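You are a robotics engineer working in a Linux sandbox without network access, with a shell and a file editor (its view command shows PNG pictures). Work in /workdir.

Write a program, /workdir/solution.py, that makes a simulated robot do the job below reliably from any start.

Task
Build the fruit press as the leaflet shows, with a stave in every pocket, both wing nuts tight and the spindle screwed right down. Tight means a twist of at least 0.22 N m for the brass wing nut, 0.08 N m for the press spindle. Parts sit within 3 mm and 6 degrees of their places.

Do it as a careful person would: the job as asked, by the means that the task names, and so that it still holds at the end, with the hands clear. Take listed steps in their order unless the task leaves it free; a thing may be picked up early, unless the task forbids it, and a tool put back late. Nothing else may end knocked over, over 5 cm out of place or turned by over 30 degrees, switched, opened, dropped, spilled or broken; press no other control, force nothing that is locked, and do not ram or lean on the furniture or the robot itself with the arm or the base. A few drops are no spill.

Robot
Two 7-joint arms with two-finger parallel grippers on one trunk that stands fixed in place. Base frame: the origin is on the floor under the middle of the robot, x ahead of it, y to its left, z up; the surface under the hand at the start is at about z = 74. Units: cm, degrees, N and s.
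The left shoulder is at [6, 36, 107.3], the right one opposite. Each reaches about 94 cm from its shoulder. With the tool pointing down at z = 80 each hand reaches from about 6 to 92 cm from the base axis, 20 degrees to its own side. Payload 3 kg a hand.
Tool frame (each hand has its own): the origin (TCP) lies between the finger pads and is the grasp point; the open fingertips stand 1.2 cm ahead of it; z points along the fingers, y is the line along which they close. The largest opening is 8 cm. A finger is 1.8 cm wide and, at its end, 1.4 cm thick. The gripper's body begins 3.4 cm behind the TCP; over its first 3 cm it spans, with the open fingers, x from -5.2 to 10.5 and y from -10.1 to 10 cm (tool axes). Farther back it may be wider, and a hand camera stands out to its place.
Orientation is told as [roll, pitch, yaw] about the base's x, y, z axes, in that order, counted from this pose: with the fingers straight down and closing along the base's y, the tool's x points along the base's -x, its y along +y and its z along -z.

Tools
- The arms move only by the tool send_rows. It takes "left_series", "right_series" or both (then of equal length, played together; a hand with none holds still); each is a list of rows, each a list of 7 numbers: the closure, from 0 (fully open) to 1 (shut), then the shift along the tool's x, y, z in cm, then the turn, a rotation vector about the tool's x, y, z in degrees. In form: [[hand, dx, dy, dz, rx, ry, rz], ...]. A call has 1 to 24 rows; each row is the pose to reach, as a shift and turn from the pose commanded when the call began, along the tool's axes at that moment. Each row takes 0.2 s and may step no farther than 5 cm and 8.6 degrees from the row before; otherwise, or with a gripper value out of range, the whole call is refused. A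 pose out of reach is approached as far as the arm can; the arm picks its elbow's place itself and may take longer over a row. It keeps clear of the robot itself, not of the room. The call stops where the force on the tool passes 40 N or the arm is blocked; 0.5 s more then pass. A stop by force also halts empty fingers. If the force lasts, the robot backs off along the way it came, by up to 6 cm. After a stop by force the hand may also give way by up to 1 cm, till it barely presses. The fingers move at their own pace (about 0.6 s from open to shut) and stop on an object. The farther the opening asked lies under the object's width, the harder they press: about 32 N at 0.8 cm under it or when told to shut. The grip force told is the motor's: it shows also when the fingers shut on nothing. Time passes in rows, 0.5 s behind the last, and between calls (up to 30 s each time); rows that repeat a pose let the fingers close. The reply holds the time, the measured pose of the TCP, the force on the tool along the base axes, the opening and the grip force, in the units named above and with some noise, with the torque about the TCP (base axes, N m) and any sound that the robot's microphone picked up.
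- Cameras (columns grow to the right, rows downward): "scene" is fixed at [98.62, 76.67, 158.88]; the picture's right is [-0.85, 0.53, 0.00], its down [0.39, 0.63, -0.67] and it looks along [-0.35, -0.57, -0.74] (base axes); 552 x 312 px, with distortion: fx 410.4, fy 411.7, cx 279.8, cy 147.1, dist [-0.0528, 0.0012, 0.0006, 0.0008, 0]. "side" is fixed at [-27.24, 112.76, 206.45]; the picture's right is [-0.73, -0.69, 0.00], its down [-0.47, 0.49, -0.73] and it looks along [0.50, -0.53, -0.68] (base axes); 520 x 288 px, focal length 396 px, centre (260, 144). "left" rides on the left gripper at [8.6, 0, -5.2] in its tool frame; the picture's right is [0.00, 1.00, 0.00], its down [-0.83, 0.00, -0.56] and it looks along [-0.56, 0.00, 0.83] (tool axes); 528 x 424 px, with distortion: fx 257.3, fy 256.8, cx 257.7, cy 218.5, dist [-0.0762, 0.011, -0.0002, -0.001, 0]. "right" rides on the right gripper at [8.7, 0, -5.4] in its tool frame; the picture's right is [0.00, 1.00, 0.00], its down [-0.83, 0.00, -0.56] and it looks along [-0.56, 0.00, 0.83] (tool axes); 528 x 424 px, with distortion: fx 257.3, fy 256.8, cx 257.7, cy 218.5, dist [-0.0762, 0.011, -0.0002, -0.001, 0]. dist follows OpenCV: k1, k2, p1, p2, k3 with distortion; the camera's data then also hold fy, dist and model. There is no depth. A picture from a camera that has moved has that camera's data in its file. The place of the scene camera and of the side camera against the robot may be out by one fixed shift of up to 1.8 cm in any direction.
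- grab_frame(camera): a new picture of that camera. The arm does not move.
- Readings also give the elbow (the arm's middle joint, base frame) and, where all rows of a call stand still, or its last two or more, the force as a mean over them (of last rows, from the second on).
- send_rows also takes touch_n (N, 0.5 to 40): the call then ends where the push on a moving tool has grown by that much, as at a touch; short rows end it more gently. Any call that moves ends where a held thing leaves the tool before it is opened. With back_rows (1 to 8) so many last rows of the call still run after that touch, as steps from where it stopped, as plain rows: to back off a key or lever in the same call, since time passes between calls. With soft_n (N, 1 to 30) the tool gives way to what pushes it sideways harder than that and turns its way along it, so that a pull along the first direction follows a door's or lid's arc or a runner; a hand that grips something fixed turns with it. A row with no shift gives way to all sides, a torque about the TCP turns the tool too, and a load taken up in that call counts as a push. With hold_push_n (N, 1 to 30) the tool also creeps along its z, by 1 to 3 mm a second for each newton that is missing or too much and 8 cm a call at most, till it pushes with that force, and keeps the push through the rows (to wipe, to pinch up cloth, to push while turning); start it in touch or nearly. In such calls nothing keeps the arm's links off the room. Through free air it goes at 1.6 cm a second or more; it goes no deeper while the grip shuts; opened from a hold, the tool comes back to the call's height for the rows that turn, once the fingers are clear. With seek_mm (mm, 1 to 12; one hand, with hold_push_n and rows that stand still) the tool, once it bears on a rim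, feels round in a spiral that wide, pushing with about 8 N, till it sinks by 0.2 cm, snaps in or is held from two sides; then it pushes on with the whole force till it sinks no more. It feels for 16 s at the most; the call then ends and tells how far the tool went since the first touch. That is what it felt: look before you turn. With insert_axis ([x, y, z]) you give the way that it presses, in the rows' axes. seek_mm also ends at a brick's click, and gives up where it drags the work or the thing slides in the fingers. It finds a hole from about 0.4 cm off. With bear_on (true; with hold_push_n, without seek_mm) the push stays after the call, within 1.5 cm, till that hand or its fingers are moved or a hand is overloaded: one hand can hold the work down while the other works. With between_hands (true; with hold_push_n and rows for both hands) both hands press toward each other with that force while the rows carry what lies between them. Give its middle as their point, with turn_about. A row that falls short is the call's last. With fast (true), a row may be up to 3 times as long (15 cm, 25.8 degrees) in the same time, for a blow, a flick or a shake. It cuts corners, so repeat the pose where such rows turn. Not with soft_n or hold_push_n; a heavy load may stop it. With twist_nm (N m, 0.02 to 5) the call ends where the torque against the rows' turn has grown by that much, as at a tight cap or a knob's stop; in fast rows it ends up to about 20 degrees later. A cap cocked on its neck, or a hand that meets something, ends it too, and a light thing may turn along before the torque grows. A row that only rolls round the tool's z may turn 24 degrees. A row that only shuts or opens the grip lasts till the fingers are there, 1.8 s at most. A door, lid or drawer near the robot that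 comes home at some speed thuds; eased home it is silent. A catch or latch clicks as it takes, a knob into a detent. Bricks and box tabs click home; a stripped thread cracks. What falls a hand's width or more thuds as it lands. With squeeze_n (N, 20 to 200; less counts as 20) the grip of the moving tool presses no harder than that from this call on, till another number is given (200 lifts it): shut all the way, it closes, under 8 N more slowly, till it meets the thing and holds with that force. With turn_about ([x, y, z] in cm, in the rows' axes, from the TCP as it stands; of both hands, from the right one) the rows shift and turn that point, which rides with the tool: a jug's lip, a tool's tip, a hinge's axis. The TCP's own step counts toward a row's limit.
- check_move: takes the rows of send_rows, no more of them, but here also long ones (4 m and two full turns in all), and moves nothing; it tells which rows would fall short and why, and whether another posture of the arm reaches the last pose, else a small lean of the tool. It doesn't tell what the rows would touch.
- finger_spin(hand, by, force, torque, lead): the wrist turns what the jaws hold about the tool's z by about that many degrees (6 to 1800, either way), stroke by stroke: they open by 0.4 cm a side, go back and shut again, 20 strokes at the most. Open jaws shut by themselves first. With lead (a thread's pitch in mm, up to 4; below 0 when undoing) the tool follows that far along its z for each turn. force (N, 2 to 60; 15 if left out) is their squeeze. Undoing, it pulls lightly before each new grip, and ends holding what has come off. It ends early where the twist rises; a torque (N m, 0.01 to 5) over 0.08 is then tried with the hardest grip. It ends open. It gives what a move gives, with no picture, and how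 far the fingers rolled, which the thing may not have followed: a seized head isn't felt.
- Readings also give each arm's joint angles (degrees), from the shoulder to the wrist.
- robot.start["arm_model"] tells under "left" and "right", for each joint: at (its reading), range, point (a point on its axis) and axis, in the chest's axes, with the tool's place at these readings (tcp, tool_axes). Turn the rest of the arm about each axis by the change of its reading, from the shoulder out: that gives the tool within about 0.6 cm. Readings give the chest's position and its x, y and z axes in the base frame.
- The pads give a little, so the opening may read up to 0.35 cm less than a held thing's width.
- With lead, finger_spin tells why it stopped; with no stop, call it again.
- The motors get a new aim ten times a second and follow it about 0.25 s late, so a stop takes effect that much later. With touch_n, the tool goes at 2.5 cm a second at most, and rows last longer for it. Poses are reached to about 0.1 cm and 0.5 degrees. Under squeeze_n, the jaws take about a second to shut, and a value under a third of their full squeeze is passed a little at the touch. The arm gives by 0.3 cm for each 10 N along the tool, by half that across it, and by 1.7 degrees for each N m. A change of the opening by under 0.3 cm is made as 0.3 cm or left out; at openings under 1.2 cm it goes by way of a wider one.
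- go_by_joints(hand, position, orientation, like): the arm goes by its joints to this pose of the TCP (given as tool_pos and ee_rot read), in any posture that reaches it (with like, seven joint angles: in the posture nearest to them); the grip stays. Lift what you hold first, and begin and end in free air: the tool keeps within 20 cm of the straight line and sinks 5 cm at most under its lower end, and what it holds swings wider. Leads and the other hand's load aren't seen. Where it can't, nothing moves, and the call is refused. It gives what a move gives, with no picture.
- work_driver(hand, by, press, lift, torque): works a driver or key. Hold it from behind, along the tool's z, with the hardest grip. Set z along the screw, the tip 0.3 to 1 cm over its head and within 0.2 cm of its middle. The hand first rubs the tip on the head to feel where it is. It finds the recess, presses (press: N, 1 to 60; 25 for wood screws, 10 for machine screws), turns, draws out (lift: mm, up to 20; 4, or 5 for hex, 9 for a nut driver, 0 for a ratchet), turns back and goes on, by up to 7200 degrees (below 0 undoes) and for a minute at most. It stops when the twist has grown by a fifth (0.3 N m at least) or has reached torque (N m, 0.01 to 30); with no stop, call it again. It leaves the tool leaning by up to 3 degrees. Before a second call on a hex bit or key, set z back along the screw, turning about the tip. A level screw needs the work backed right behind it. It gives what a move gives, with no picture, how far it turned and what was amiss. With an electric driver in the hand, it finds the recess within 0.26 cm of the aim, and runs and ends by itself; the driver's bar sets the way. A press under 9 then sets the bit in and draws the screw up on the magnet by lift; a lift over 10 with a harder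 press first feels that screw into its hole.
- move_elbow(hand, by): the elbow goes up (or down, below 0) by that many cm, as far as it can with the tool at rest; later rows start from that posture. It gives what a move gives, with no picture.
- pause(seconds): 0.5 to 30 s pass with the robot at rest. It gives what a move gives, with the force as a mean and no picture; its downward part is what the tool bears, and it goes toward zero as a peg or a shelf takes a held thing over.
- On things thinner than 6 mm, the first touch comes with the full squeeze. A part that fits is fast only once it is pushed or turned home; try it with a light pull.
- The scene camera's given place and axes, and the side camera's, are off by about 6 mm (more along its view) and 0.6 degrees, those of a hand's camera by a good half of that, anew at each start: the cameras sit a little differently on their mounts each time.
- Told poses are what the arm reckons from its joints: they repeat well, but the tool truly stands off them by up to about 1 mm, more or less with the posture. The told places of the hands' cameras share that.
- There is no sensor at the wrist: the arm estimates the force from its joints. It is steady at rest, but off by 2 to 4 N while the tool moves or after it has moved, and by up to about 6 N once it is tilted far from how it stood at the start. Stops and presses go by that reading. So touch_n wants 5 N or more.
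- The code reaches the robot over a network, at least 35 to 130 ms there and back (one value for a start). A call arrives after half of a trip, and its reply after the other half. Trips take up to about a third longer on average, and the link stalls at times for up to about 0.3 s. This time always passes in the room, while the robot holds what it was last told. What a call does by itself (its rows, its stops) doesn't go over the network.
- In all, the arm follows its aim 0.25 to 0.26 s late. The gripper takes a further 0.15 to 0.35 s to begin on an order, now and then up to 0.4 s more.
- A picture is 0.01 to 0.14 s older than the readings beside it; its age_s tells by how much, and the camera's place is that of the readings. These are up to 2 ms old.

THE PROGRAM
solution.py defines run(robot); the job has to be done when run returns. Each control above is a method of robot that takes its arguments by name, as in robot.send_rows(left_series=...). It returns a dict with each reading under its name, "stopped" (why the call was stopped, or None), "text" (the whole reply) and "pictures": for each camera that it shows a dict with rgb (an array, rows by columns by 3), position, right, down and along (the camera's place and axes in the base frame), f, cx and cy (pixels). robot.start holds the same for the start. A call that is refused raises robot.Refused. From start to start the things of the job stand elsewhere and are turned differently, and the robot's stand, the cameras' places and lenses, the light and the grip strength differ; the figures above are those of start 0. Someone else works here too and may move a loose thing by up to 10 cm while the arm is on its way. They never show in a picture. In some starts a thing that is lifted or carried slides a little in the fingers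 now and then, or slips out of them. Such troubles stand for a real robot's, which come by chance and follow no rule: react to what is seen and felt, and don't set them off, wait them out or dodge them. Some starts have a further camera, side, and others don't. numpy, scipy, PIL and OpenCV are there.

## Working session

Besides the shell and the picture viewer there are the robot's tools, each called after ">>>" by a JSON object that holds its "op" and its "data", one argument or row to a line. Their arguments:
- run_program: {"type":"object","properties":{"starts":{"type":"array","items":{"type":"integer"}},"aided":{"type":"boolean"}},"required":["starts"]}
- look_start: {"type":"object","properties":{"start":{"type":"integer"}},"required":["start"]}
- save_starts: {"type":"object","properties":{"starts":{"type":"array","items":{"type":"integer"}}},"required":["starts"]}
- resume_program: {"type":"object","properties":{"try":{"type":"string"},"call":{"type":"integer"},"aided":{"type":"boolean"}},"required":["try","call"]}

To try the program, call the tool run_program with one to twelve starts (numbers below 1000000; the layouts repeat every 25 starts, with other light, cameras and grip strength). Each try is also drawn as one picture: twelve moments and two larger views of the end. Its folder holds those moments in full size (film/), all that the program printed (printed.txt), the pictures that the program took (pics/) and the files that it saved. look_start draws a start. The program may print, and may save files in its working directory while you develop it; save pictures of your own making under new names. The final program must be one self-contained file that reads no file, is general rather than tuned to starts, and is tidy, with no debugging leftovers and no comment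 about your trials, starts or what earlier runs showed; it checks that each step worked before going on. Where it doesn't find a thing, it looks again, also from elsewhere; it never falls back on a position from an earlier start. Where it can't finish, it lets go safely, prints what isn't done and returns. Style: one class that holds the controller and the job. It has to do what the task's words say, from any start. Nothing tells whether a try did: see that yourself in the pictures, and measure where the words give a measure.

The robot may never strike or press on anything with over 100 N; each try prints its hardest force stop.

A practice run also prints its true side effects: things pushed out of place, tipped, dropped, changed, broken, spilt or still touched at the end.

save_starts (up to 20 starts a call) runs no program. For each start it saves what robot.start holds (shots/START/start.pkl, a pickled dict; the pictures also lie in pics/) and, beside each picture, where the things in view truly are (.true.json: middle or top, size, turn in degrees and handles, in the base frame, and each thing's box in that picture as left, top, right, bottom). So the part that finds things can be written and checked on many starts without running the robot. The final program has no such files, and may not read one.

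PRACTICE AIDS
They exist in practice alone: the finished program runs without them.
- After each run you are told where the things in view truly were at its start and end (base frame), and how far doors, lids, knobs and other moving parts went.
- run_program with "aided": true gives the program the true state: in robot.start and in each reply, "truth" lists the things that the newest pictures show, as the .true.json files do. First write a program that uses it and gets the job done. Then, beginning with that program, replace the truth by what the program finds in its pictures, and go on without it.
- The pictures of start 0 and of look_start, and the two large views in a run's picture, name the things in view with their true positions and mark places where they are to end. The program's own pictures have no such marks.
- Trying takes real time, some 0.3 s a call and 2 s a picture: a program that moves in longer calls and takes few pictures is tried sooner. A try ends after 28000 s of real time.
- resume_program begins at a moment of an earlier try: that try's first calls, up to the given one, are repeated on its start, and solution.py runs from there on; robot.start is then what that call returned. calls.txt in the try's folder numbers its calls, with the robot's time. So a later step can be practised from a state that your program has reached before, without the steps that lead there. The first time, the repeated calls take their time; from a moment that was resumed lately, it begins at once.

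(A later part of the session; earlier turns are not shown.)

```bash
cd /workdir; cat src/4_*.py src/5_*.py
```

```text
# ---------------------------------------------------------------- room for the hands

SHOULDERS = {"left": np.array([6.0, 36.0, 107.3]), "right": np.array([6.0, -36.0, 107.3])}
WRIST_MIDDLE, WRIST_RANGE = {"left": -45.0, "right": 45.0}, 152.0
WRIST_REACH, STROKE_END, ARM_GIVE = 71.3, -110.0, 1.7
MAP_CORNER, MAP_CELL, MAP_SHAPE = np.array([10.0, -95.0]), 0.2, (600, 950)
HAND = np.vstack([box_points((-2, -10.1, -5), (2, 10.1, -3.4), 0.55), box_points((-3.2, -10.1, -10), (3.2, 10.1, -5), 0.8),
                  box_points((-5.2, -3, -8), (-3.2, 3, -4.2), 0.7), box_points((3, -2.3, -9), (8.5, 2.3, -5), 0.7),
                  box_points((8.5, -2.3, -8), (10.6, 2.3, -4), 0.6), box_points((-4, -9.5, -16), (4, 9.5, -10), 0.8),
                  tube_points(4.8, 4.8, -26, -10, spacing=0.8)])


SEARCH = ((0, 0), (0, 0), (1, 0), (-1, 0), (0, 1), (0, -1), (1, 1), (-1, -1), (1, -1), (-1, 1), (2, 0), (-2, 0), (0, 2), (0, -2))


def cells(points):
    index = np.rint((points[..., :2] - MAP_CORNER) / MAP_CELL).astype(int)
    return index[..., 0].clip(0, MAP_SHAPE[0] - 1), index[..., 1].clip(0, MAP_SHAPE[1] - 1)


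def terrain_of(things):
    """Maps of the table: the things' heights with a slim and with a wide margin, and the distance to the nearest."""
    height = np.zeros(MAP_SHAPE, np.float32)
    for thing in things:
        points = transform(thing.pose, SOLIDS[thing.kind])
        np.maximum.at(height, cells(points), points[:, 2])
    slim, wide = (cv2.dilate(height, cv2.getStructuringElement(cv2.MORPH_ELLIPSE, (n, n))) for n in (3, 15))
    return SimpleNamespace(slim=np.maximum(slim, TABLE), wide=wide, costs={},
                           distance=cv2.distanceTransform(np.uint8(slim == 0), cv2.DIST_L2, 5) * MAP_CELL)


def wrist_of(hand, tool):
    """Where the wrist stands for a tool pose, and how far its last joint is from the middle of its range."""
    along = tool[:3, 2]
    flange = tool[:3, 3] - 20.7 * along
    outward = flange - SHOULDERS[hand]
    outward = unit(outward - along * (outward @ along))
    roll = math.degrees(math.atan2(np.cross(outward, tool[:3, 0]) @ along, -outward @ tool[:3, 0]))
    return flange - 8.8 * outward, wrapped(roll - WRIST_MIDDLE[hand])


def slack(hand, tool):
    """How much farther the arm could stretch at a tool pose; below 0 where it can't take the pose."""
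    wrist, roll = wrist_of(hand, tool)
    stretch = np.linalg.norm(wrist - SHOULDERS[hand])
    return WRIST_REACH - stretch if abs(roll) < WRIST_RANGE and stretch > 24 else -99.0


def within_reach(hand, tool):
    """The tool pose, drawn in towards the shoulder as far as the arm needs it to be."""
    stretch = wrist_of(hand, tool)[0] - SHOULDERS[hand]
    return frame(-stretch * (1, 1, 0) * max(0.0, 1 - WRIST_REACH / np.linalg.norm(stretch))) @ tool


@functools.cache
def hand_points(gap):
    finger = np.vstack([box_points(low, high, 0.45) for low, high in finger_boxes(gap)])
    return np.vstack([finger, finger * (1, -1, 1), HAND])


def arm_points(hand, tool, gap):
    """Points on the fingers, the hand and the underside of the wrist and forearm, which is less certain as the tool leans."""
    wrist = wrist_of(hand, tool)[0]
    forearm = unit(unit(SHOULDERS[hand] - wrist) + (0, SHOULDERS[hand][1] / 300, 0.36))
    along, across = (grid.reshape(-1, 1) for grid in np.meshgrid(np.arange(-4, 21.0), np.arange(-12, 13.0)))
    depth = 5.2 + np.linalg.norm(tool[:2, 2]) * abs(across) / 6 + np.minimum(along, 0) / 2
    underside = wrist + along * forearm + across * unit(np.cross(tool[:3, 2], forearm)) - depth * UP
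    return np.vstack([transform(tool, hand_points(round(gap, 1))), underside])


def awkwardness(hand, tool, gap, terrain):
    """A cost for putting the hand there from above: high when stretched or close to things, infinite when it can't."""
    key = hand, gap, np.rint(100 * tool).astype(np.int32).tobytes()
    if key not in terrain.costs:
        terrain.costs[key] = effort(hand, tool, gap, terrain)
    return terrain.costs[key]


def effort(hand, tool, gap, terrain):
    spare = slack(hand, tool)
    if spare < 0 or tool[2, 2] > -0.6:
        return math.inf
    points = arm_points(hand, tool, gap)
    at = cells(points)
    if (points[:, 2] - terrain.slim[at]).min() < 0.12:
        return math.inf
    near = (points[:, 2] - terrain.wide[at] < 0.6).sum()
    outward = tool[:3, 2] @ heading(bearing(tool[:3, 3] - SHOULDERS[hand])) if spare > 15 else 0.0
    across = -tool[1, 3] * np.sign(SHOULDERS[hand][1])
    return (0.25 * max(0.0, 4 - spare) + 0.4 * math.log1p(near) + 0.5 * (wrist_of(hand, tool)[1] / WRIST_RANGE) ** 2
            + 4 * max(0.0, outward - 0.45) + max(0.0, across - 5) / 8)


def fitting_grasps(kind):
    """The holds that a part can be put into the press with."""
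    return [grasp for grasp in grasps_of(kind) if grasp.fits]


@functools.cache
def grasps_of(kind):
    """The ways to hold a part: the tool's pose in its frame, the width held, the opening to come with, a cost, and whether the
    part can be put into the press with it. A threaded part is put in with the tool along its axis, for the wrist to turn it."""
    def leaning(position, yaws, pitches, width, opening, cost=0.0, fits=True, lying=np.eye(4)):
        return [SimpleNamespace(tool=inverse(lying) @ tool_at(position, yaw, pitch), width=width, opening=opening,
                                cost=cost + abs(pitch) / 15, fits=fits) for yaw in yaws for pitch in pitches]
    around, both = range(0, 360, 15), (0, 180)
    if kind == "pan":
        return leaning((0, 0, PAN_RIM + 0.05), range(15, 360, 30), (0, 10, 20, 30, -10, -20), 3.2, 3.2)
    if kind == "drain":
        fingertips = [grasp for yaw in around for grasp in leaning(0.9 * heading(yaw) + 2.75 * UP, (yaw,), (14, 18, 22, 26), 3.56, 5.6, 3, False)]
        return leaning((0, 0, 2.1), around, (0, 12, 22, 30, 36, -12), 3.56, 5.6) + fingertips
    if kind == "plate":
        return leaning((0, 0, 4.9), around, (0, 12, 22, 32, 42, 48, -12), 2.4, 4.8)
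    if kind == "hoop":
        lugs = [grasp for side in (1, -1) for yaw in both for pitch, x, z in ((0, 7.6, 1.5), (12, 7.7, 1.5), (22, 7.85, 1.6), (32, 8.0, 1.65), (-12, 7.7, 1.5))
                for grasp in leaning((side * x, 0, z), (yaw,), (pitch,), 2.0, 3.8, 0.0 if (side > 0) == (yaw == 0) else 1.5)]
        return lugs + [grasp for angle in around if abs(wrapped(angle, 180)) >= 30
                       for grasp in leaning(5.62 * heading(angle) + 1.64 * UP, (angle + 90, angle - 90), (0, 15, 30), 1.55, 3.6, 1.0, False)]
    if kind == "beam":
        return leaning((0, 0, 1.7), both, (0, 12, 22, 32, 42, -12), 3.2, 5.4)
    if kind == "stave":
        grasps = leaning((0, 0, STAVE - 0.3), both, (0,), 0.9, 3.4)
        for lying, width in STAVE_LYING:
            for x, pitch in ((3.4, 40), (3.5, 55), (3.7, 70), (3.9, 88), (3, 20), (3, 0), (0, 0), (0, -12), (0, 25)):
                for higher in (0, 0.25):
                    height = 0.14 + higher + heading(pitch) @ (1.2, 0.9, 0)
                    grasps += leaning((x, 0, height), (0,), (pitch,), width, width + 1.5, 4 * higher - pitch / 15, False, lying)
        return grasps
    if kind == "nut":
        fallen = [grasp for yaw, pitch, y, z in ((-90, 46, -0.6, 1.63), (-90, 20, -0.2, 1.58), (-90, 0, -0.4, 1.35), (90, 0, -0.4, 1.35), (90, -26, -0.2, 1.62))
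                  for lying in NUT_LYING for higher in (0, 0.3) for grasp in leaning((0, y, z + higher), (yaw,), (pitch,), 3.4, 4.8, 3 + 4 * higher, False, lying)]
        return (leaning((0, 0, NUT_GRIP), both, (0,), 1.7, 3.2) + leaning((0, 0, NUT_GRIP), (20, -20, 160, 200), (0,), 1.7, 3.4, 0.8)
                + leaning((0, 0, 2.1), (90, -90), (0,), 3.4, 4.8, 1.5) + leaning((0, 0, 2.1), (90, -90), (15, 30, -15), 3.4, 4.8, 1.5, False) + fallen)
    if kind == "spindle":
        grasps = leaning((0, 0, SPINDLE_GRIP), both, (0,), 2.4, 4.6) + leaning((0, 2.1, 1.63), (-90,), (40,), 2.4, 4.4, -2, False, SPINDLE_LYING)
        for yaw, pitch, y in ((90, 0, 1.9), (90, 15, 2.1), (90, 30, 2.25), (-90, 0, 1.9), (-90, -12, 2.15)):
            for shift, width in ((0, 2.4), (1.5, 1.3)):
                grasps += leaning((0, y + shift, 1.63), (yaw,), (pitch,), width, width + 1.4, (1.7 + shift) / 2, False, SPINDLE_LYING)
        return grasps + [grasp for x in (2.7, -2.7) for grasp in leaning((x, 0, 1.62), both, (0,), 1.2, 2.6, 2.5, False, SPINDLE_LYING)]
    raise KeyError(kind)



class PressBuilder:
    """Moves the arms, keeps track of the things on the table and does the job.

    A step that finds that something went wrong raises RuntimeError; it is then tried again from a new look.
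    """

    def __init__(self, robot):
        self.robot, self.reading = robot, robot.start
        self.aim = {hand: self.tool(hand) for hand in SHOULDERS}
        self.opening = {hand: 8.0 for hand in SHOULDERS}
        self.lens = {hand: SimpleNamespace(place=transform(inverse(self.tool(hand)), robot.start["pictures"][hand]["position"]),
                                           mount=np.zeros(6), table_hue=None) for hand in SHOULDERS}
        self.things = {}
        self.load = None
        self.front = self.sides = None

    # ------------------------------------------------------------ arms

    def tool(self, hand):
        axes = Rotation.from_euler("xyz", self.reading[hand + "_ee_rot"], degrees=True).as_matrix()
        return frame(self.reading[hand + "_tool_pos"], axes @ TOOL_DOWN)

    def gap(self, hand):
        return self.reading[hand + "_finger_gap"]

    def send(self, hand, steps, **options):
        """One call of rows, given as poses in the frame of the present aim; returns why it stopped."""
        rows = [[1 - self.opening[hand] / 8, *step[:3, 3].tolist(), *rotvec(step).tolist()] for step in steps]
        self.reading = self.robot.send_rows(**{hand + "_series": rows}, **options)
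        return self.reading["stopped"] or ("out of reach" if "out of reach" in self.reading["text"] else None)

    def follow(self, hand, poses, free=True, **options):
        """Takes the tool through closely spaced poses; returns why it stopped early, or None.

        In free air half of the error that remains is taken into the aim, so that the next move makes up for it.
        """
        while poses:
            start = self.aim[hand]
            steps = [inverse(start) @ pose for pose in poses[:24]]
            count = next((k for k, step in enumerate(steps) if np.linalg.norm(rotvec(step)) > 100), len(steps))
            stopped = self.send(hand, steps[:count], **options)
            reached, poses = poses[count - 1], poses[count:]
            if not stopped:
                self.aim[hand] = between(reached, self.tool(hand), 0.5) if free else reached
            elif "touch_n" in options and apart(start, reached) < 0.2:
                self.aim[hand] = raised(reached, self.tool(hand)[2, 3] - reached[2, 3])
            else:
                self.aim[hand] = self.tool(hand)
            self.check_load(hand)
            if stopped:
                return stopped
        return None

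    def check_load(self, hand):
        """Notices when the load has left the fingers; it is then to be looked for below the hand."""
        if self.load and self.load.hand == hand and (self.gap(hand) < 0.15 or "left the tool" in self.reading["text"]):
            thing, last = self.things[self.load.name], self.tool(hand) @ self.load.hold
            thing.pose = upright(*(last - thing.pose)[:2, 3]) @ thing.pose
            self.load, self.opening[hand] = None, 8.0
            self.lose(thing.name, f"the {thing.name} slipped out of the fingers")

    def path(self, hand, start, end, step=4.4):
        """Poses from start to end along a straight line, turning the way round that the wrist allows."""
        def wrist_yaw(pose):
            natural = bearing(pose[:3, 3] - SHOULDERS[hand]) + WRIST_MIDDLE[hand] + wrist_of(hand, pose)[1]
            return natural + wrapped(yaw_of(pose) - natural)
        first, last = wrist_yaw(start), wrist_yaw(end)
        level = [frame(pose[:3, 3], rotation(-UP * yaw) @ pose[:3, :3]) for pose, yaw in ((start, first), (end, last))]
        turn = math.hypot(last - first, np.linalg.norm(rotvec(level[1] @ inverse(level[0]))))
        count = max(1, math.ceil(np.linalg.norm(end[:3, 3] - start[:3, 3]) / step), math.ceil(turn / 7))
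        return [nudged(between(*level, share), np.r_[0, 0, 0, UP * (first + share * (last - first))])
                for share in np.arange(1, count + 1) / count]

    def move(self, hand, pose, step=4.4, **options):
        return self.follow(hand, self.path(hand, self.aim[hand], pose, step), **options)

    def settle(self, hand, pose, lever=0.0, within=0.045):
        """Goes to a nearby pose and corrects till a point that far ahead of the TCP is where it should be."""
        for _ in range(4):
            if self.move(hand, pose):
                raise RuntimeError("the hand was stopped on its way")
            miss = transform(self.tool(hand), UP * lever) - transform(pose, UP * lever)
            if np.linalg.norm(miss[:2]) < within:
                break

    def lower(self, hand, pose, force=8, step=0.25):
        """Goes straight down towards the pose till it touches; returns how far above it the tool stands."""
        self.move(hand, pose, step, free=False, touch_n=force)
        return self.tool(hand)[2, 3] - pose[2, 3]

    def roll(self, hand, angle, step=23, **options):
        """Turns the tool about its own axis, clockwise as it looks; tells whether it was stopped."""
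        count = max(1, math.ceil(abs(angle) / step))
        rows = [[1 - self.opening[hand] / 8, 0, 0, 0, 0, 0, angle * k / count] for k in range(1, count + 1)]
        self.reading = self.robot.send_rows(**{hand + "_series": rows}, **options)
        self.aim[hand] = self.tool(hand) if self.reading["stopped"] else self.aim[hand] @ upright(yaw=angle)
        return bool(self.reading["stopped"])

    def grip(self, hand, opening):
        self.opening[hand] = min(opening, 8.0)
        self.send(hand, [np.eye(4)])
        return self.gap(hand)

    def headroom(self, hand, tool, terrain):
        """How far the hand and its load are above everything near them."""
        points = arm_points(hand, tool, max(self.opening[hand], self.gap(hand)))
        if self.load and self.load.hand == hand:
            points = np.vstack([points, transform(tool @ self.load.hold, SOLIDS[self.things[self.load.name].kind][::7])])
        return (points[:, 2] - np.maximum(terrain.wide[cells(points)], TABLE)).min()

    def travel(self, hand, goal):
        """Up, across above everything on the way, and down to the goal."""
        self.park("left" if hand == "right" else "right")
        self.go(hand, goal)

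    def go(self, hand, goal):
        terrain = self.terrain()
        for _ in range(3):
            start = self.aim[hand]
            way = [start] + self.path(hand, start, goal)
            for _ in range(2):
                needed = max(pose[2, 3] + 2.0 - self.headroom(hand, pose, terrain) for pose in way)
                way = [within_reach(hand, raised(pose, max(0.0, needed - pose[2, 3]))) for pose in way]
            across = [pose for a, b in zip(way, way[1:]) for pose in self.path(hand, a, b, 4.6)]
            poses = self.path(hand, start, way[0]) + way[:1] + across + way[-1:] + self.path(hand, way[-1], goal)
            stopped = self.follow(hand, poses)
            if not stopped:
                return
            if stopped != "out of reach":
                break
        raise RuntimeError(f"the {hand} hand was stopped on its way: {stopped}")

    def park(self, hand):
        rest = tool_at((40, SHOULDERS[hand][1] * 1.35, 103), 0)
        if apart(self.aim[hand], rest) > 1:
            self.go(hand, rest)
```

```bash
cd /workdir; cat src/6_*.py
```

```text
    # ------------------------------------------------------------ eyes

    def known(self, *without):
        """The things whose places on the table and in the press are known, apart from those named."""
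        without += (self.load.name,) if self.load else ()
        return [thing for name, thing in self.things.items() if name not in without and not (thing.lost and thing.kind == "stave")]

    def terrain(self, *without):
        return terrain_of(self.known(*without))

    def gap_to(self, names, points):
        """How near the points come to the things of those names, seen from above."""
        return terrain_of([self.things[name] for name in names]).distance[cells(points)].min()

    def cover(self, near, *without):
        """Points on whatever may hide something near a pose from a camera."""
        points = [transform(thing.pose, SOLIDS[thing.kind]) for thing in self.known("leaflet", *without) if apart(thing.pose, near) < 24]
        if self.load and self.load.name not in without:
            points.append(transform(self.tool(self.load.hand) @ self.load.hold, SOLIDS[self.things[self.load.name].kind]))
        return np.vstack(points) if points else None

    def look(self, hand):
        self.send(hand, [np.eye(4)])
        self.check_load(hand)
        picture = self.robot.grab_frame(camera=hand)["pictures"][hand]
        return make_view(picture, self.lens[hand], self.tool(hand), self.gap(hand))

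    def look_at(self, hand, point, distance=24.0, turn=0.0, aside=0.0, pitches=(12, 0, -10, -20, -30)):
        """A picture of a point from the side that is turned so far from the shoulder's; None if the arm can't get there."""
        terrain = self.terrain()
        for pitch in pitches:
            tool = tool_at(point, bearing(point - SHOULDERS[hand]) + turn, pitch)
            tool = tool @ frame((0, aside, 0) - CAMERA - distance * CAMERA_AXIS)
            tool = raised(tool, max(0.0, 2.0 - self.headroom(hand, tool, terrain)))
            if slack(hand, tool) > 0.5:
                self.travel(hand, tool)
                return self.look(hand)
        return None

    def overview(self, sway=0.0):
        """Two pictures of the table from each hand; the sway moves the places that they are taken from."""
        views = []
        for hand, side in (("right", -1), ("left", 1)):
            for camera, pitch in (((50 + sway, side * (20 - sway), 120 - sway), 14), ((62 - sway, side * (42 + sway), 116), 8)):
                self.travel(hand, tool_at(camera, 0, pitch) @ frame(-CAMERA))
                views.append(self.look(hand))
            if self.lens[hand].table_hue is None:
                self.lens[hand].table_hue = table_hue(views[-2:])
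        return views

    def close_views(self, point, distance=24.0, count=2, first=0):
        """Pictures of a point from different sides, taken by the nearer hand if it is free; the first sides may be left out."""
        views = []
        for hand in sorted(SHOULDERS, key=lambda hand: np.linalg.norm(point - SHOULDERS[hand]) + 30 * bool(self.load and self.load.hand == hand)):
            for turn in np.sign(WRIST_MIDDLE[hand]) * np.array([-15, 60, 150, -95, 20][first:]):
                views += filter(None, [self.look_at(hand, point, distance, turn)])
                if len(views) == count - first:
                    return views
        return views

    def note(self, name, kind, pose, carrier=None):
        self.things[name] = SimpleNamespace(name=name, kind=kind, pose=pose, carrier=carrier, lost=False, misses=0)

    def lose(self, name, trouble):
        self.things[name].lost, self.things[name].carrier = True, None
        raise RuntimeError(trouble)

    def fitted(self, name):
        return self.things[name].carrier == "pan"

    def riders(self, name):
        return [thing for thing in self.things.values() if thing.carrier == name]

    def shift(self, name, pose):
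        """Notes a new pose of a thing and of all that stands in it."""
        for thing in self.riders(name):
            thing.pose = pose @ inverse(self.things[name].pose) @ thing.pose
        self.things[name].pose = pose

    def candidates(self, name, kind, views, around=None):
        """Where the pictures seem to show a thing, near a point or anywhere on the table, the likeliest first."""
        region = (self.front - 1, 103, -72, 68)
        if around is not None:
            region = (max(region[0], around[0] - 17), around[0] + 17, around[1] - 17, around[1] + 17)
        others = [thing for thing in self.known(name) if thing.carrier != name and not thing.lost]
        distance, matches = terrain_of(others).distance, []
        staves = [transform(thing.pose, SOLIDS["stave"]) for thing in others if thing.kind == "stave"]
        cover = np.vstack(staves) if staves else None
        if kind == "stave":
            solids = {thing.name: transform(thing.pose, SOLIDS[thing.kind]) for thing in others if thing.kind != "leaflet"}
            alike = np.vstack([points for other, points in solids.items() if self.things[other].kind in ("stave", "plate", "nut")])
            return [pose for score, pose in detect_staves(views, region, np.vstack(list(solids.values())), alike) if score > 0.1]
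        for pattern in ("lying spindle", "standing spindle") if kind == "spindle" else (kind,):
            for score, pose in detect(views, pattern, region, 3, lambda at: distance[cells(at)] >= ROOM.get(pattern, 0), cover=cover):
                if pattern == "lying spindle":
                    pose = pose @ SPINDLE_LYING
                elif pattern == "standing spindle" and apart(pose, self.things["block"].pose) < 1.5:
                    pose = raised(pose, BLOCK_TOP - HUB_BOTTOM)
                elif pattern == "standing spindle" and apart(pose, self.things["block"].pose) > 8:
                    continue
                matches.append((score, pose))
        return [pose for score, pose in sorted(matches, key=lambda match: -match[0])[:4]]

    def survey(self):
        """Finds every thing: the large ones in an overview, so that they can't be taken for small ones, then those from near by."""
        views = self.overview()
        self.front, self.things = table_front(views), {}
        for kind in ("pan", "leaflet", "beam", "hoop", "rack", "plate", "block", "drain"):
            if kind == "leaflet":
                pose = detect(views, kind, (self.things["pan"].pose[0, 3] + 8, 115, -30, 45), yaws=np.arange(-14, 15, 2))[0][1]
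            else:
                pose = self.candidates(kind, kind, views)[0]
            self.note(kind, kind, pose)
            for k, slot in enumerate(SLOTS if kind == "rack" else ()):
                self.note(f"stave {k + 1}", "stave", pose @ slot, "rack")
        block = self.things["block"].pose
        views += self.close_views(transform(block, UP * 2), 28)
        for name in ("first nut", "second nut", "spindle"):
            self.note(name, name.split()[-1], block)
            if not self.find(name, views):
                raise RuntimeError(f"the {name} is nowhere to be seen")
        across = np.concatenate([transform(thing.pose, SOLIDS[thing.kind])[:, 1] for thing in self.known()])
        self.sides = [table_side(views[:4], self.front, start) for start in (across.min() - 2, across.max() + 2)]

    def inspect(self, name, count=1):
        """Measures a thing from near by; tells whether it is where it was last seen."""
        thing = self.things[name]
        middle = transform(thing.pose, (SOLIDS[thing.kind].min(0) + SOLIDS[thing.kind].max(0)) / 2)
        views = self.close_views(middle, 18 + SOLIDS[thing.kind][:, 0].max() / 2, count)
        return bool(views) and self.measure(name, views)

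    def homes(self, name):
        """The places that are made for a part, each with the thing that it is in."""
        base = {"stave": "rack", "spindle": "block"}.get(self.things[name].kind)
        taken = [thing.pose for thing in self.riders("rack")]
        seats = {"rack": SLOTS, "block": [upright(z=BLOCK_TOP - HUB_BOTTOM, yaw=yaw) for yaw in range(0, 180, 30)]}.get(base, [])
        homes = [(base, self.things[base].pose @ seat) for seat in seats] + [("pan", self.things["pan"].pose @ seat) for seat in SEATS.get(name, [])[:6]]
        return [(base, pose) for base, pose in homes if base != "rack" or all(apart(pose, other) > 1 for other in taken)]

    def shown_at(self, name, home, views):
        """A part's pose in a place that is made for it, and how well the pictures show it there; 0 if they don't."""
        kind, cover = self.things[name].kind, self.cover(home, name)
        threaded = kind in THREADS
        spread = (0.1, 0.1, 0.5 * threaded, 0, 0, 10 * threaded)
        pose, share, _ = fit(views, shape_of(kind), home, spread, (10, 7, 5, 3, 2)[0 if threaded else 2:], cover=cover)
        shown = share > 0.45 and apart(pose, home) < 0.4 and colour_share(views, kind, pose, cover) > 0.22
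        return pose if threaded else home, share * shown

    def find_at_home(self, name, views):
        """Tells whether a part has come to rest in a place that is made for it, near where it was last seen."""
        thing = self.things[name]
        pose, share, base = best_fit([(None, 0, None)] + [(*self.shown_at(name, home, views), base)
                                                          for base, home in self.homes(name) if apart(home, thing.pose) < 14])
        if share:
            thing.pose, thing.carrier = pose, base
        return share > 0

    def find_ajar(self, name, views):
        """Tells whether one of the flat parts rests on the press, aslant or beside its seat."""
        thing = self.things[name]
        seat = self.things["pan"].pose @ SEATS[name][0]
        cover = self.cover(seat, name)
        pose, share, _ = best_fit(fit(views, shape_of(thing.kind), raised(seat, height), (1, 1, 1, 8, 8, 8 * bool(SYMMETRY[thing.kind])),
                                      (18, 13, 9, 7, 5, 3, 2), cover=cover) for height in (0.5, 1.5, 2.5))
        found = share > 0.6 and colour_share(views, thing.kind, pose, cover) > 0.4
        if found:
            thing.pose = pose
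        return found

    def find(self, name, views=None):
        """Looks for a thing round the place where it was last seen, then all over the table; tells whether it was found."""
        thing = self.things[name]
        last, thing.lost, thing.carrier = thing.pose, False, None
        for attempt in range(4):
            around = None if attempt % 2 or views else last[:3, 3]
            views = views or (self.overview(2.0 * attempt) if around is None else self.close_views(around, 30 + 2 * attempt))
            if around is not None and self.find_at_home(name, views):
                return True
            if around is not None and name in ("drain", "hoop", "plate", "beam") and self.find_ajar(name, views):
                return True
            if thing.kind == "stave" and around is not None:
                views += self.close_views(around, 30 + 2 * attempt, 4, len(views))
            for pose in self.candidates(name, thing.kind, views, around):
                if thing.kind == "rack":
                    pose = pose @ upright(yaw=180 * (abs(wrapped(yaw_of(pose) - yaw_of(last))) > 90))
                self.shift(name, pose)
                if self.inspect(name, 3 if thing.kind == "stave" else 1):
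                    return True
            self.shift(name, last)
            views = None
        thing.lost = True
        return False

    def empty_pockets(self):
        filled = [thing.pose for thing in self.riders("pan") if thing.kind == "stave"]
        return [k for k in range(12) if all(apart(self.things["pan"].pose @ POCKETS[k], pose) > 1 for pose in filled)]

    def fit_pan(self, views, mount_spread=None):
        """Measures the pan where it was last seen; tells whether it is there."""
        pan, spread, empty = self.things["pan"].pose, (1, 1, 0, 0, 0, 4), self.empty_pockets()
        cover = self.cover(pan, "pan")

        def shape(eye):
            sharp = [(pan_edges(empty), "R"), (post_edges(eye, not self.fitted("beam")), "any")]
            return sharp if len(empty) > 6 else sharp + edges_of("pan", eye)
        for rough in (False, True) if mount_spread is None else (True,):
            pose = pan
            if rough:
                pose, _, mount = fit(views, shape_of("pan"), pan, spread, (16, 11, 7, 4, 3), cover=cover, mount_spread=mount_spread)
                if mount_spread is not None:
                    views[0].lens.mount = mount
            pose, share, mount = fit(views, shape, pose, spread, (3, 2.5, 2, 1.5), cover=cover, mount_spread=mount_spread)
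            if share > 0.72:
                self.shift("pan", pose)
                if mount_spread is not None:
                    views[0].lens.mount = mount
                return True
        return False

    def calibrate(self, hand):
        """Finds how the hand's camera sits on its mount, from pictures of the pan taken all round."""
        middle, way = transform(self.things["pan"].pose, UP * PAN_RIM), np.sign(WRIST_MIDDLE[hand])
        views = [self.look_at(hand, middle, distance, way * turn, aside, pitches)
                 for turn, distance, aside, pitches in ((-85, 24, 0, (12, 0)), (0, 23, 10, (0, -10, -20)), (0, 27, -10, (0, -10, -20)),
                                                        (85, 24, 0, (12, 0)), (170, 23, 9, (15, 25)), (170, 26, -9, (25, 15)))]
        views = [view for view in views if view]
        if len(views) < 3 or not self.fit_pan(views, (0.5, 0.5, 0.7, 0.5, 0.5, 0.5)):
            raise RuntimeError("the pan is not where it was seen")

    def measure(self, name, views, reaches=(12, 8, 5, 3, 2, 1.5)):
        """Measures a thing on the table where it was last seen; tells whether it is there."""
        thing = self.things[name]
        if thing.kind == "pan":
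            return self.fit_pan(views)
        if thing.kind == "spindle":
            return self.measure_spindle(views)
        if thing.kind == "stave":
            return self.measure_stave(name, views)
        staves = [inverse(thing.pose) @ stave.pose for stave in self.riders(name)]
        shape = functools.partial(rack_edges, staves=staves) if name == "rack" else shape_of(thing.kind)
        turn = 0 if thing.kind in ("drain", "plate") else 8
        pose, share, _ = fit(views, shape, thing.pose, (1, 1, 0, 0, 0, turn), reaches, cover=self.cover(thing.pose, name))
        if share > 0.45:
            self.shift(name, pose)
        return share > 0.45 or thing.kind == "nut" and self.measure_fallen_nut(name, views)

    def measure_fallen_nut(self, name, views):
        thing = self.things[name]
        cover = self.cover(thing.pose, name)
        pose, share, _ = best_fit(fit(views, shape_of("nut"), upright(*thing.pose[:2, 3], TABLE, yaw) @ lying, (1, 1, 0.05, 8, 8, 20),
                                      (12, 8, 5, 3, 2, 1.5), cover=cover) for lying in NUT_LYING for yaw in range(0, 360, 30))
        if share > 0.82:
            thing.pose = resting("nut", pose)
        return share > 0.82

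    def confirm(self, name, view):
        if not self.measure(name, [view]):
            self.lose(name, f"the {name} is not where it was seen")

    def measure_spindle(self, views):
        """The spindle either stands or lies on its hub, with either end of its handle down."""
        thing = self.things["spindle"]
        lying, cover = lean_of(thing.pose) > 45, self.cover(thing.pose, "spindle")
        hub = upright(z=HANDLE - 1)
        spread = (0.6, 0.02, 0.6, 0.3, 6, 3) if lying else (0.6, 0.6, 0.05, 1.5, 1.5, 10)
        shape = shape_of("spindle", inverse(hub))
        pose, share, _ = best_fit(fit(views, shape, thing.pose @ hub @ upright(yaw=roll), spread, reaches, thing.pose[:3, :3], cover)
                                  for roll in (-9, 0, 9) for reaches in ((5, 4, 3, 2), (12, 8, 5, 3, 2)))
        if share > 0.45 and lying:
            thing.pose = upright(*transform(pose, UP)[:2], TABLE, bearing(pose[:3, 2]) + 90) @ SPINDLE_LYING
        elif share > 0.45:
            thing.pose = pose @ inverse(hub)
        return share > 0.45

    def measure_stave(self, name, views):
        """A stave outside the rack may lie any way: several pictures tell how, and a single one only checks it."""
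        thing, middle = self.things[name], upright(z=STAVE / 2)
        shape, cover, pose = shape_of("stave", inverse(middle)), self.cover(thing.pose, name), thing.pose @ middle
        choices = [thing.pose]
        if len(views) > 1:
            for steps in ([upright(yaw=roll) for roll in range(0, 180, 30)], [upright(z=shift) for shift in (0, -1.6, 1.6)]):
                pose = best_fit(fit(views, shape, pose @ step, (1, 1, 1, 10, 10, 30), (12, 8, 5, 3, 2), (pose @ step)[:3, :3], cover) for step in steps)[0]
            pose = max((pose @ inverse(middle) @ flip for flip in STAVE_FLIPS), key=lambda flipped: flipped[2, 2])
            level = [resting("stave", pose), resting("stave", pose @ upright(yaw=90)), upright(*pose[:2, 3], TABLE, yaw_of(pose))]
            level += [raised(rest, RACK_TOP) for rest in level]
            choices = [rest for rest in level if abs(transform(rest - pose, [0 * UP, STAVE * UP])).max() < 0.7] or [pose]
        pose, share, _ = best_fit(fit(views, shape, choice @ middle, (0.3, 0.3, 0, 0, 0, 3), (6, 4, 3, 2), cover=cover) for choice in choices)
        if share < 0.5 or colour_share(views, "stave", pose @ inverse(middle), cover) < 0.45:
            return False
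        thing.pose = pose @ inverse(middle)
        return True

    def measure_load(self, view):
        """Measures how the part sits in the fingers, where it may have slid or swung; tells whether it was seen."""
        load, axes = self.load, view.tool[:3, :3]
        kind, hold = self.things[load.name].kind, load.hold
        if kind == "stave" and load.grasp.fits:
            pose = fit([view], shape_of("stave tip", hold), view.tool, (0.4, 0, 0.05, 0, 3, 0), (16, 8, 4, 2), axes)[0]
            pose, share, _ = fit([view], shape_of("held stave", hold), pose, (0.05, 0.08, 0.03, 0.5, 0.3, 0.7), (4, 3, 2), axes)
        else:
            turn, shape = 5 if kind in THREADS and load.grasp.fits else 0.7, shape_of(kind, hold)
            steady = fit([view], shape, view.tool, (0.15, 0.05, 0.08, 0.2, 0.4, turn), (7, 5, 3, 2), axes)
            slid = best_fit(fit([view], shape, raised(view.tool, -drop), (0.3, 0.08, 0.3, 0.5, 3, turn), (18, 13, 9, 7, 5, 3, 2)[first:], axes)
                            for drop in (0, 0.5, 1.0) for first in (0, 3))
            pose, share, _ = slid if slid[1] > steady[1] + 0.1 else steady
        if share > 0.45:
            load.hold = inverse(view.tool) @ pose @ hold
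        return share > 0.45
```

```bash
cd /workdir; cat src/7_*.py
```

```text
    # ------------------------------------------------------------ handling

    def plan(self, name, goals, grasps=None, pose=None, terrain=None):
        """The easiest way to take a thing from its pose to one of the goals, or None."""
        thing, terrain = self.things[name], terrain or self.terrain(name)
        pose = thing.pose if pose is None else pose
        picks = [(grasp.cost + awkwardness(hand, pose @ grasp.tool, grasp.opening, terrain), hand, grasp)
                 for hand in SHOULDERS for grasp in grasps or grasps_of(thing.kind)]
        best = SimpleNamespace(cost=math.inf)
        for cost, hand, grasp in sorted(picks, key=lambda pick: pick[0]):
            if cost >= best.cost:
                break
            for goal in goals:
                total = cost + awkwardness(hand, goal @ grasp.tool, grasp.width + 0.7, terrain)
                if total < best.cost:
                    best = SimpleNamespace(cost=total, hand=hand, grasp=grasp, goal=goal)
        return best if best.cost < math.inf else None

    def takeable(self, name, terrain):
        thing = self.things[name]
        return any(awkwardness(hand, thing.pose @ grasp.tool, grasp.opening, terrain) < math.inf
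                   for grasp in grasps_of(thing.kind) for hand in SHOULDERS)

    def take(self, name, plan):
        """Looks at the thing from just above its grasp, grips it and, unless it sits on its thread, lifts it."""
        thing, hand, grasp = self.things[name], plan.hand, plan.grasp
        self.opening[hand] = 8.0
        self.travel(hand, raised(thing.pose @ grasp.tool, 6.5))
        self.confirm("rack" if thing.carrier == "rack" else name, self.look(hand))
        tool = thing.pose @ grasp.tool
        self.grip(hand, grasp.opening)
        if self.move(hand, raised(tool, 3), 1.8) or self.lower(hand, tool, 10, 0.5) > 0.3:
            self.move(hand, raised(tool, 7))
            grasp.cost, thing.misses = grasp.cost + 2, thing.misses + 1
            raise RuntimeError(f"the hand met something above the {name}")
        self.settle(hand, tool, within=0.07)
        if abs(self.grip(hand, 0) - grasp.width + 0.1) > 0.35:
            self.grip(hand, grasp.opening)
            self.move(hand, raised(tool, 7))
            thing.misses += 1
            self.lose(name, f"the fingers missed the {name}")
        hold = inverse(self.tool(hand)) @ thing.pose
        hold[1, 3] = inverse(grasp.tool)[1, 3]
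        seated, thing.carrier = self.fitted(name), None
        self.load = SimpleNamespace(name=name, hand=hand, hold=hold, grasp=grasp)
        if not seated:
            self.move(hand, raised(tool, 2.5), 0.8)

    def let_go(self, rise=4.0):
        """Opens the fingers a little and takes the hand straight up."""
        load, self.load = self.load, None
        self.things[load.name].pose = self.tool(load.hand) @ load.hold
        self.grip(load.hand, self.gap(load.hand) + 0.8)
        self.move(load.hand, raised(self.aim[load.hand], rise), 1.5)

    def free_spots(self, name, terrain):
        """Poses on the table with room for a thing, the handiest first."""
        thing = self.things[name]
        rest = resting(thing.kind, thing.pose)
        points = transform(rest, SOLIDS[thing.kind])[:, :2]
        middle = (points.min(0) + points.max(0)) / 2
        radius = np.linalg.norm(points - middle, axis=1).max()
        spots = np.array([(x, y) for x in np.arange(self.front + radius + 2, 88, 4.0)
                          for y in np.arange(self.sides[0] + radius, self.sides[1] - radius, 4.0)])
        room = terrain.distance[cells(spots)] - radius
        stretch = np.hypot(spots[:, 0] - SHOULDERS["left"][0], abs(spots[:, 1]) - SHOULDERS["left"][1])
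        cost = 4 * np.maximum(8 - room, 0) + 4 * np.maximum(stretch - 70, 0) + np.linalg.norm(spots - middle, axis=1)
        turns = range(0, 360 if lean_of(rest) > 30 else max(1, SYMMETRY.get(thing.kind, 360)), 45)
        return [upright(*spots[k], 0, turn) @ upright(*-middle) @ rest
                for k in np.argsort(cost) if room[k] > 1.5 and stretch[k] < 78 for turn in turns]

    def set_down(self, goal):
        """Puts the load on the table."""
        hand = self.load.hand
        self.travel(hand, raised(goal @ inverse(self.load.hold), 2.0))
        self.lower(hand, raised(goal @ inverse(self.load.hold), -0.8), 6)
        name = self.load.name
        self.let_go()
        self.things[name].pose = goal

    def put_back(self):
        """Puts the load where it was taken from; it has to be found anew after that."""
        if self.load:
            thing = self.things[self.load.name]
            self.set_down(thing.pose)
            thing.lost = True

    def fetch(self, name, goals, grasps=None):
        """Takes a thing so that it can be brought to one of the goals, and returns that goal.

        Where no such hold can be had, it first moves the thing to a better place.
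        """
        if self.load and self.load.name == name and (self.load.grasp.fits or not grasps):
            terrain, release = self.terrain(), inverse(self.load.hold)
            costs = [awkwardness(self.load.hand, goal @ release, self.load.grasp.width + 0.7, terrain) for goal in goals]
            if min(costs) < math.inf:
                return goals[np.argmin(costs)]
        self.put_back()
        if self.things[name].lost:
            raise RuntimeError(f"the {name} has to be found first")
        if not self.things[name].carrier and not self.takeable(name, self.terrain(name)):
            self.drag_clear(name)
        plan = self.plan(name, goals, grasps)
        if plan is None and self.bring_near(name, goals, grasps):
            plan = self.plan(name, goals, grasps)
        if plan is None:
            raise RuntimeError(f"the {name} can't be reached")
        self.take(name, plan)
        return plan.goal

    def bring_near(self, name, goals, grasps, later=None):
        """Moves a thing to where it can be taken to a goal, with the table as it is or will be later; tells whether it could."""
        now, choices = self.terrain(name), []
        for count, spot in enumerate(self.free_spots(name, later or now)[:800] if self.takeable(name, now) else ()):
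            onward = self.plan(name, goals or [spot], grasps, spot, later or now)
            plan = onward and self.plan(name, [spot], terrain=now)
            if plan:
                choices.append((plan.cost + onward.cost + count / 60, count, plan))
            if choices and count > choices[0][1] + 40:
                break
        if choices:
            plan = min(choices)[2]
            self.take(name, plan)
            self.set_down(plan.goal)
        return bool(choices)

    def presses(self, name, terrain):
        """The ways to set shut fingers on top of a thing, as pairs of hand and pose, the easiest first."""
        thing, presses = self.things[name], []
        points = transform(thing.pose, SOLIDS[thing.kind])
        for k, z in enumerate({"stave": (STAVE / 2, 1.2, STAVE - 1.2), "spindle": (HANDLE - 1,)}.get(thing.kind, (1,))):
            spot = transform(thing.pose, UP * z)
            spot[2] = points[np.linalg.norm(points[:, :2] - spot[:2], axis=1) < 1.2, 2].max(initial=0)
            for hand, yaw, pitch in itertools.product(SHOULDERS, range(0, 360, 15), (0, 20, 35, -15)):
                tool = tool_at(spot + UP * (heading(abs(pitch)) @ (1.2, 0.9, 0)), yaw, pitch)
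                presses.append((min(k, 1) + abs(pitch) / 15 + awkwardness(hand, tool, 0.0, terrain), hand, tool))
        return [press[1:] for press in sorted(presses, key=lambda press: press[0]) if press[0] < math.inf]

    def plan_drag(self, name):
        """A hand, its pose on top of a thing, and a free shift to where the thing can be taken; or None."""
        thing, terrain = self.things[name], self.terrain(name)
        points, presses = transform(thing.pose, SOLIDS[thing.kind]), self.presses(name, terrain)

        def clashes(shift):
            x, y, z = (points + shift).T
            return ((terrain.slim[cells(points + shift)] > z + 0.3) | (x < self.front + 1) | (y < self.sides[0]) | (y > self.sides[1])).sum()

        best, choice = math.inf, None
        for length, angle in itertools.product(range(4, 26, 3), range(0, 360, 15)):
            way = np.arange(length + 1)[:, None] * heading(angle)
            if length / 3 >= best or max(map(clashes, way)) > clashes(way[0]):
                continue
            plans = [self.plan(name, [pose], pose=pose, terrain=terrain) for pose in (frame(shift) @ thing.pose for shift in way[[-3, -1]])]
            cost = length / 3 + max(plan.cost if plan else math.inf for plan in plans)
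            for hand, tool in presses if cost < best else ():
                if all(awkwardness(hand, frame(shift) @ tool, 0.0, terrain) < math.inf for shift in way):
                    best, choice = cost, (hand, tool, way[-1])
                    break
        return choice

    def drag_clear(self, name):
        """Drags a thing that no grasp reaches out into the open."""
        plan = self.plan_drag(name)
        if plan is None:
            raise RuntimeError(f"the {name} is boxed in")
        hand, tool, shift = plan
        self.travel(hand, raised(tool, 1.5))
        self.grip(hand, 0)
        if self.lower(hand, raised(tool, -0.7), 6, 0.1) < 1.4:
            self.move(hand, frame(shift) @ self.aim[hand], 0.6, free=False, hold_push_n=8)
            self.shift(name, frame((self.tool(hand) - tool)[:3, 3] * (1, 1, 0)) @ self.things[name].pose)
        self.aim[hand] = self.tool(hand)
        self.move(hand, raised(self.aim[hand], 4), 1.5)
        self.grip(hand, 8)
        if not self.inspect(name, 3):
            self.lose(name, f"the {name} did not follow the fingers")

    def present(self, base, seat, height, aside=(0, 0, 0)):
        """Brings the load above its seat in the base's frame, and measures both the load and the base from there."""
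        hand, pose = self.load.hand, self.things[base].pose
        above, stands = raised(pose @ seat @ inverse(self.load.hold), height), []
        outward = heading(yaw_of(above) + 180)
        for side in (1, -1, 0):
            tool = frame(side * pose[:3, :3] @ aside) @ above
            beyond = (transform(tool, CAMERA) - pose[:3, 3]) @ outward
            stands.append(frame(outward * max(0.0, 7 - beyond) * (base == "pan")) @ tool)
        self.travel(hand, next((tool for tool in stands if slack(hand, tool) > 0.5), above))
        view = self.look(hand)
        if not self.measure_load(view):
            raise RuntimeError(f"the {self.load.name} is not seen in the fingers")
        self.confirm(base, view)

    def insert(self, goal, depth, force):
        """Lowers the load into a close fit of that depth; tells whether it went in, and draws it back if not.

        A load that meets the rim too early hangs that much lower in the fingers than was thought.
        """
        load, tool = self.load, goal @ inverse(self.load.hold)
        self.travel(load.hand, raised(tool, depth + 2.2))
        self.settle(load.hand, raised(tool, depth + 1.0), load.hold[2, 3])
        left = self.lower(load.hand, raised(tool, -0.3), force) - 0.3
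        kind = self.things[load.name].kind
        if left <= (0.3 if kind == "hoop" else min(0.8, depth / 2)):
            return True
        if kind == "stave" and 0.25 < left - depth < 1.5:
            load.hold = inverse(tool) @ raised(goal, depth - left)
        self.move(load.hand, raised(self.aim[load.hand], max(0.0, depth - left) + 1.0), 0.5, free=False)
        return False
```

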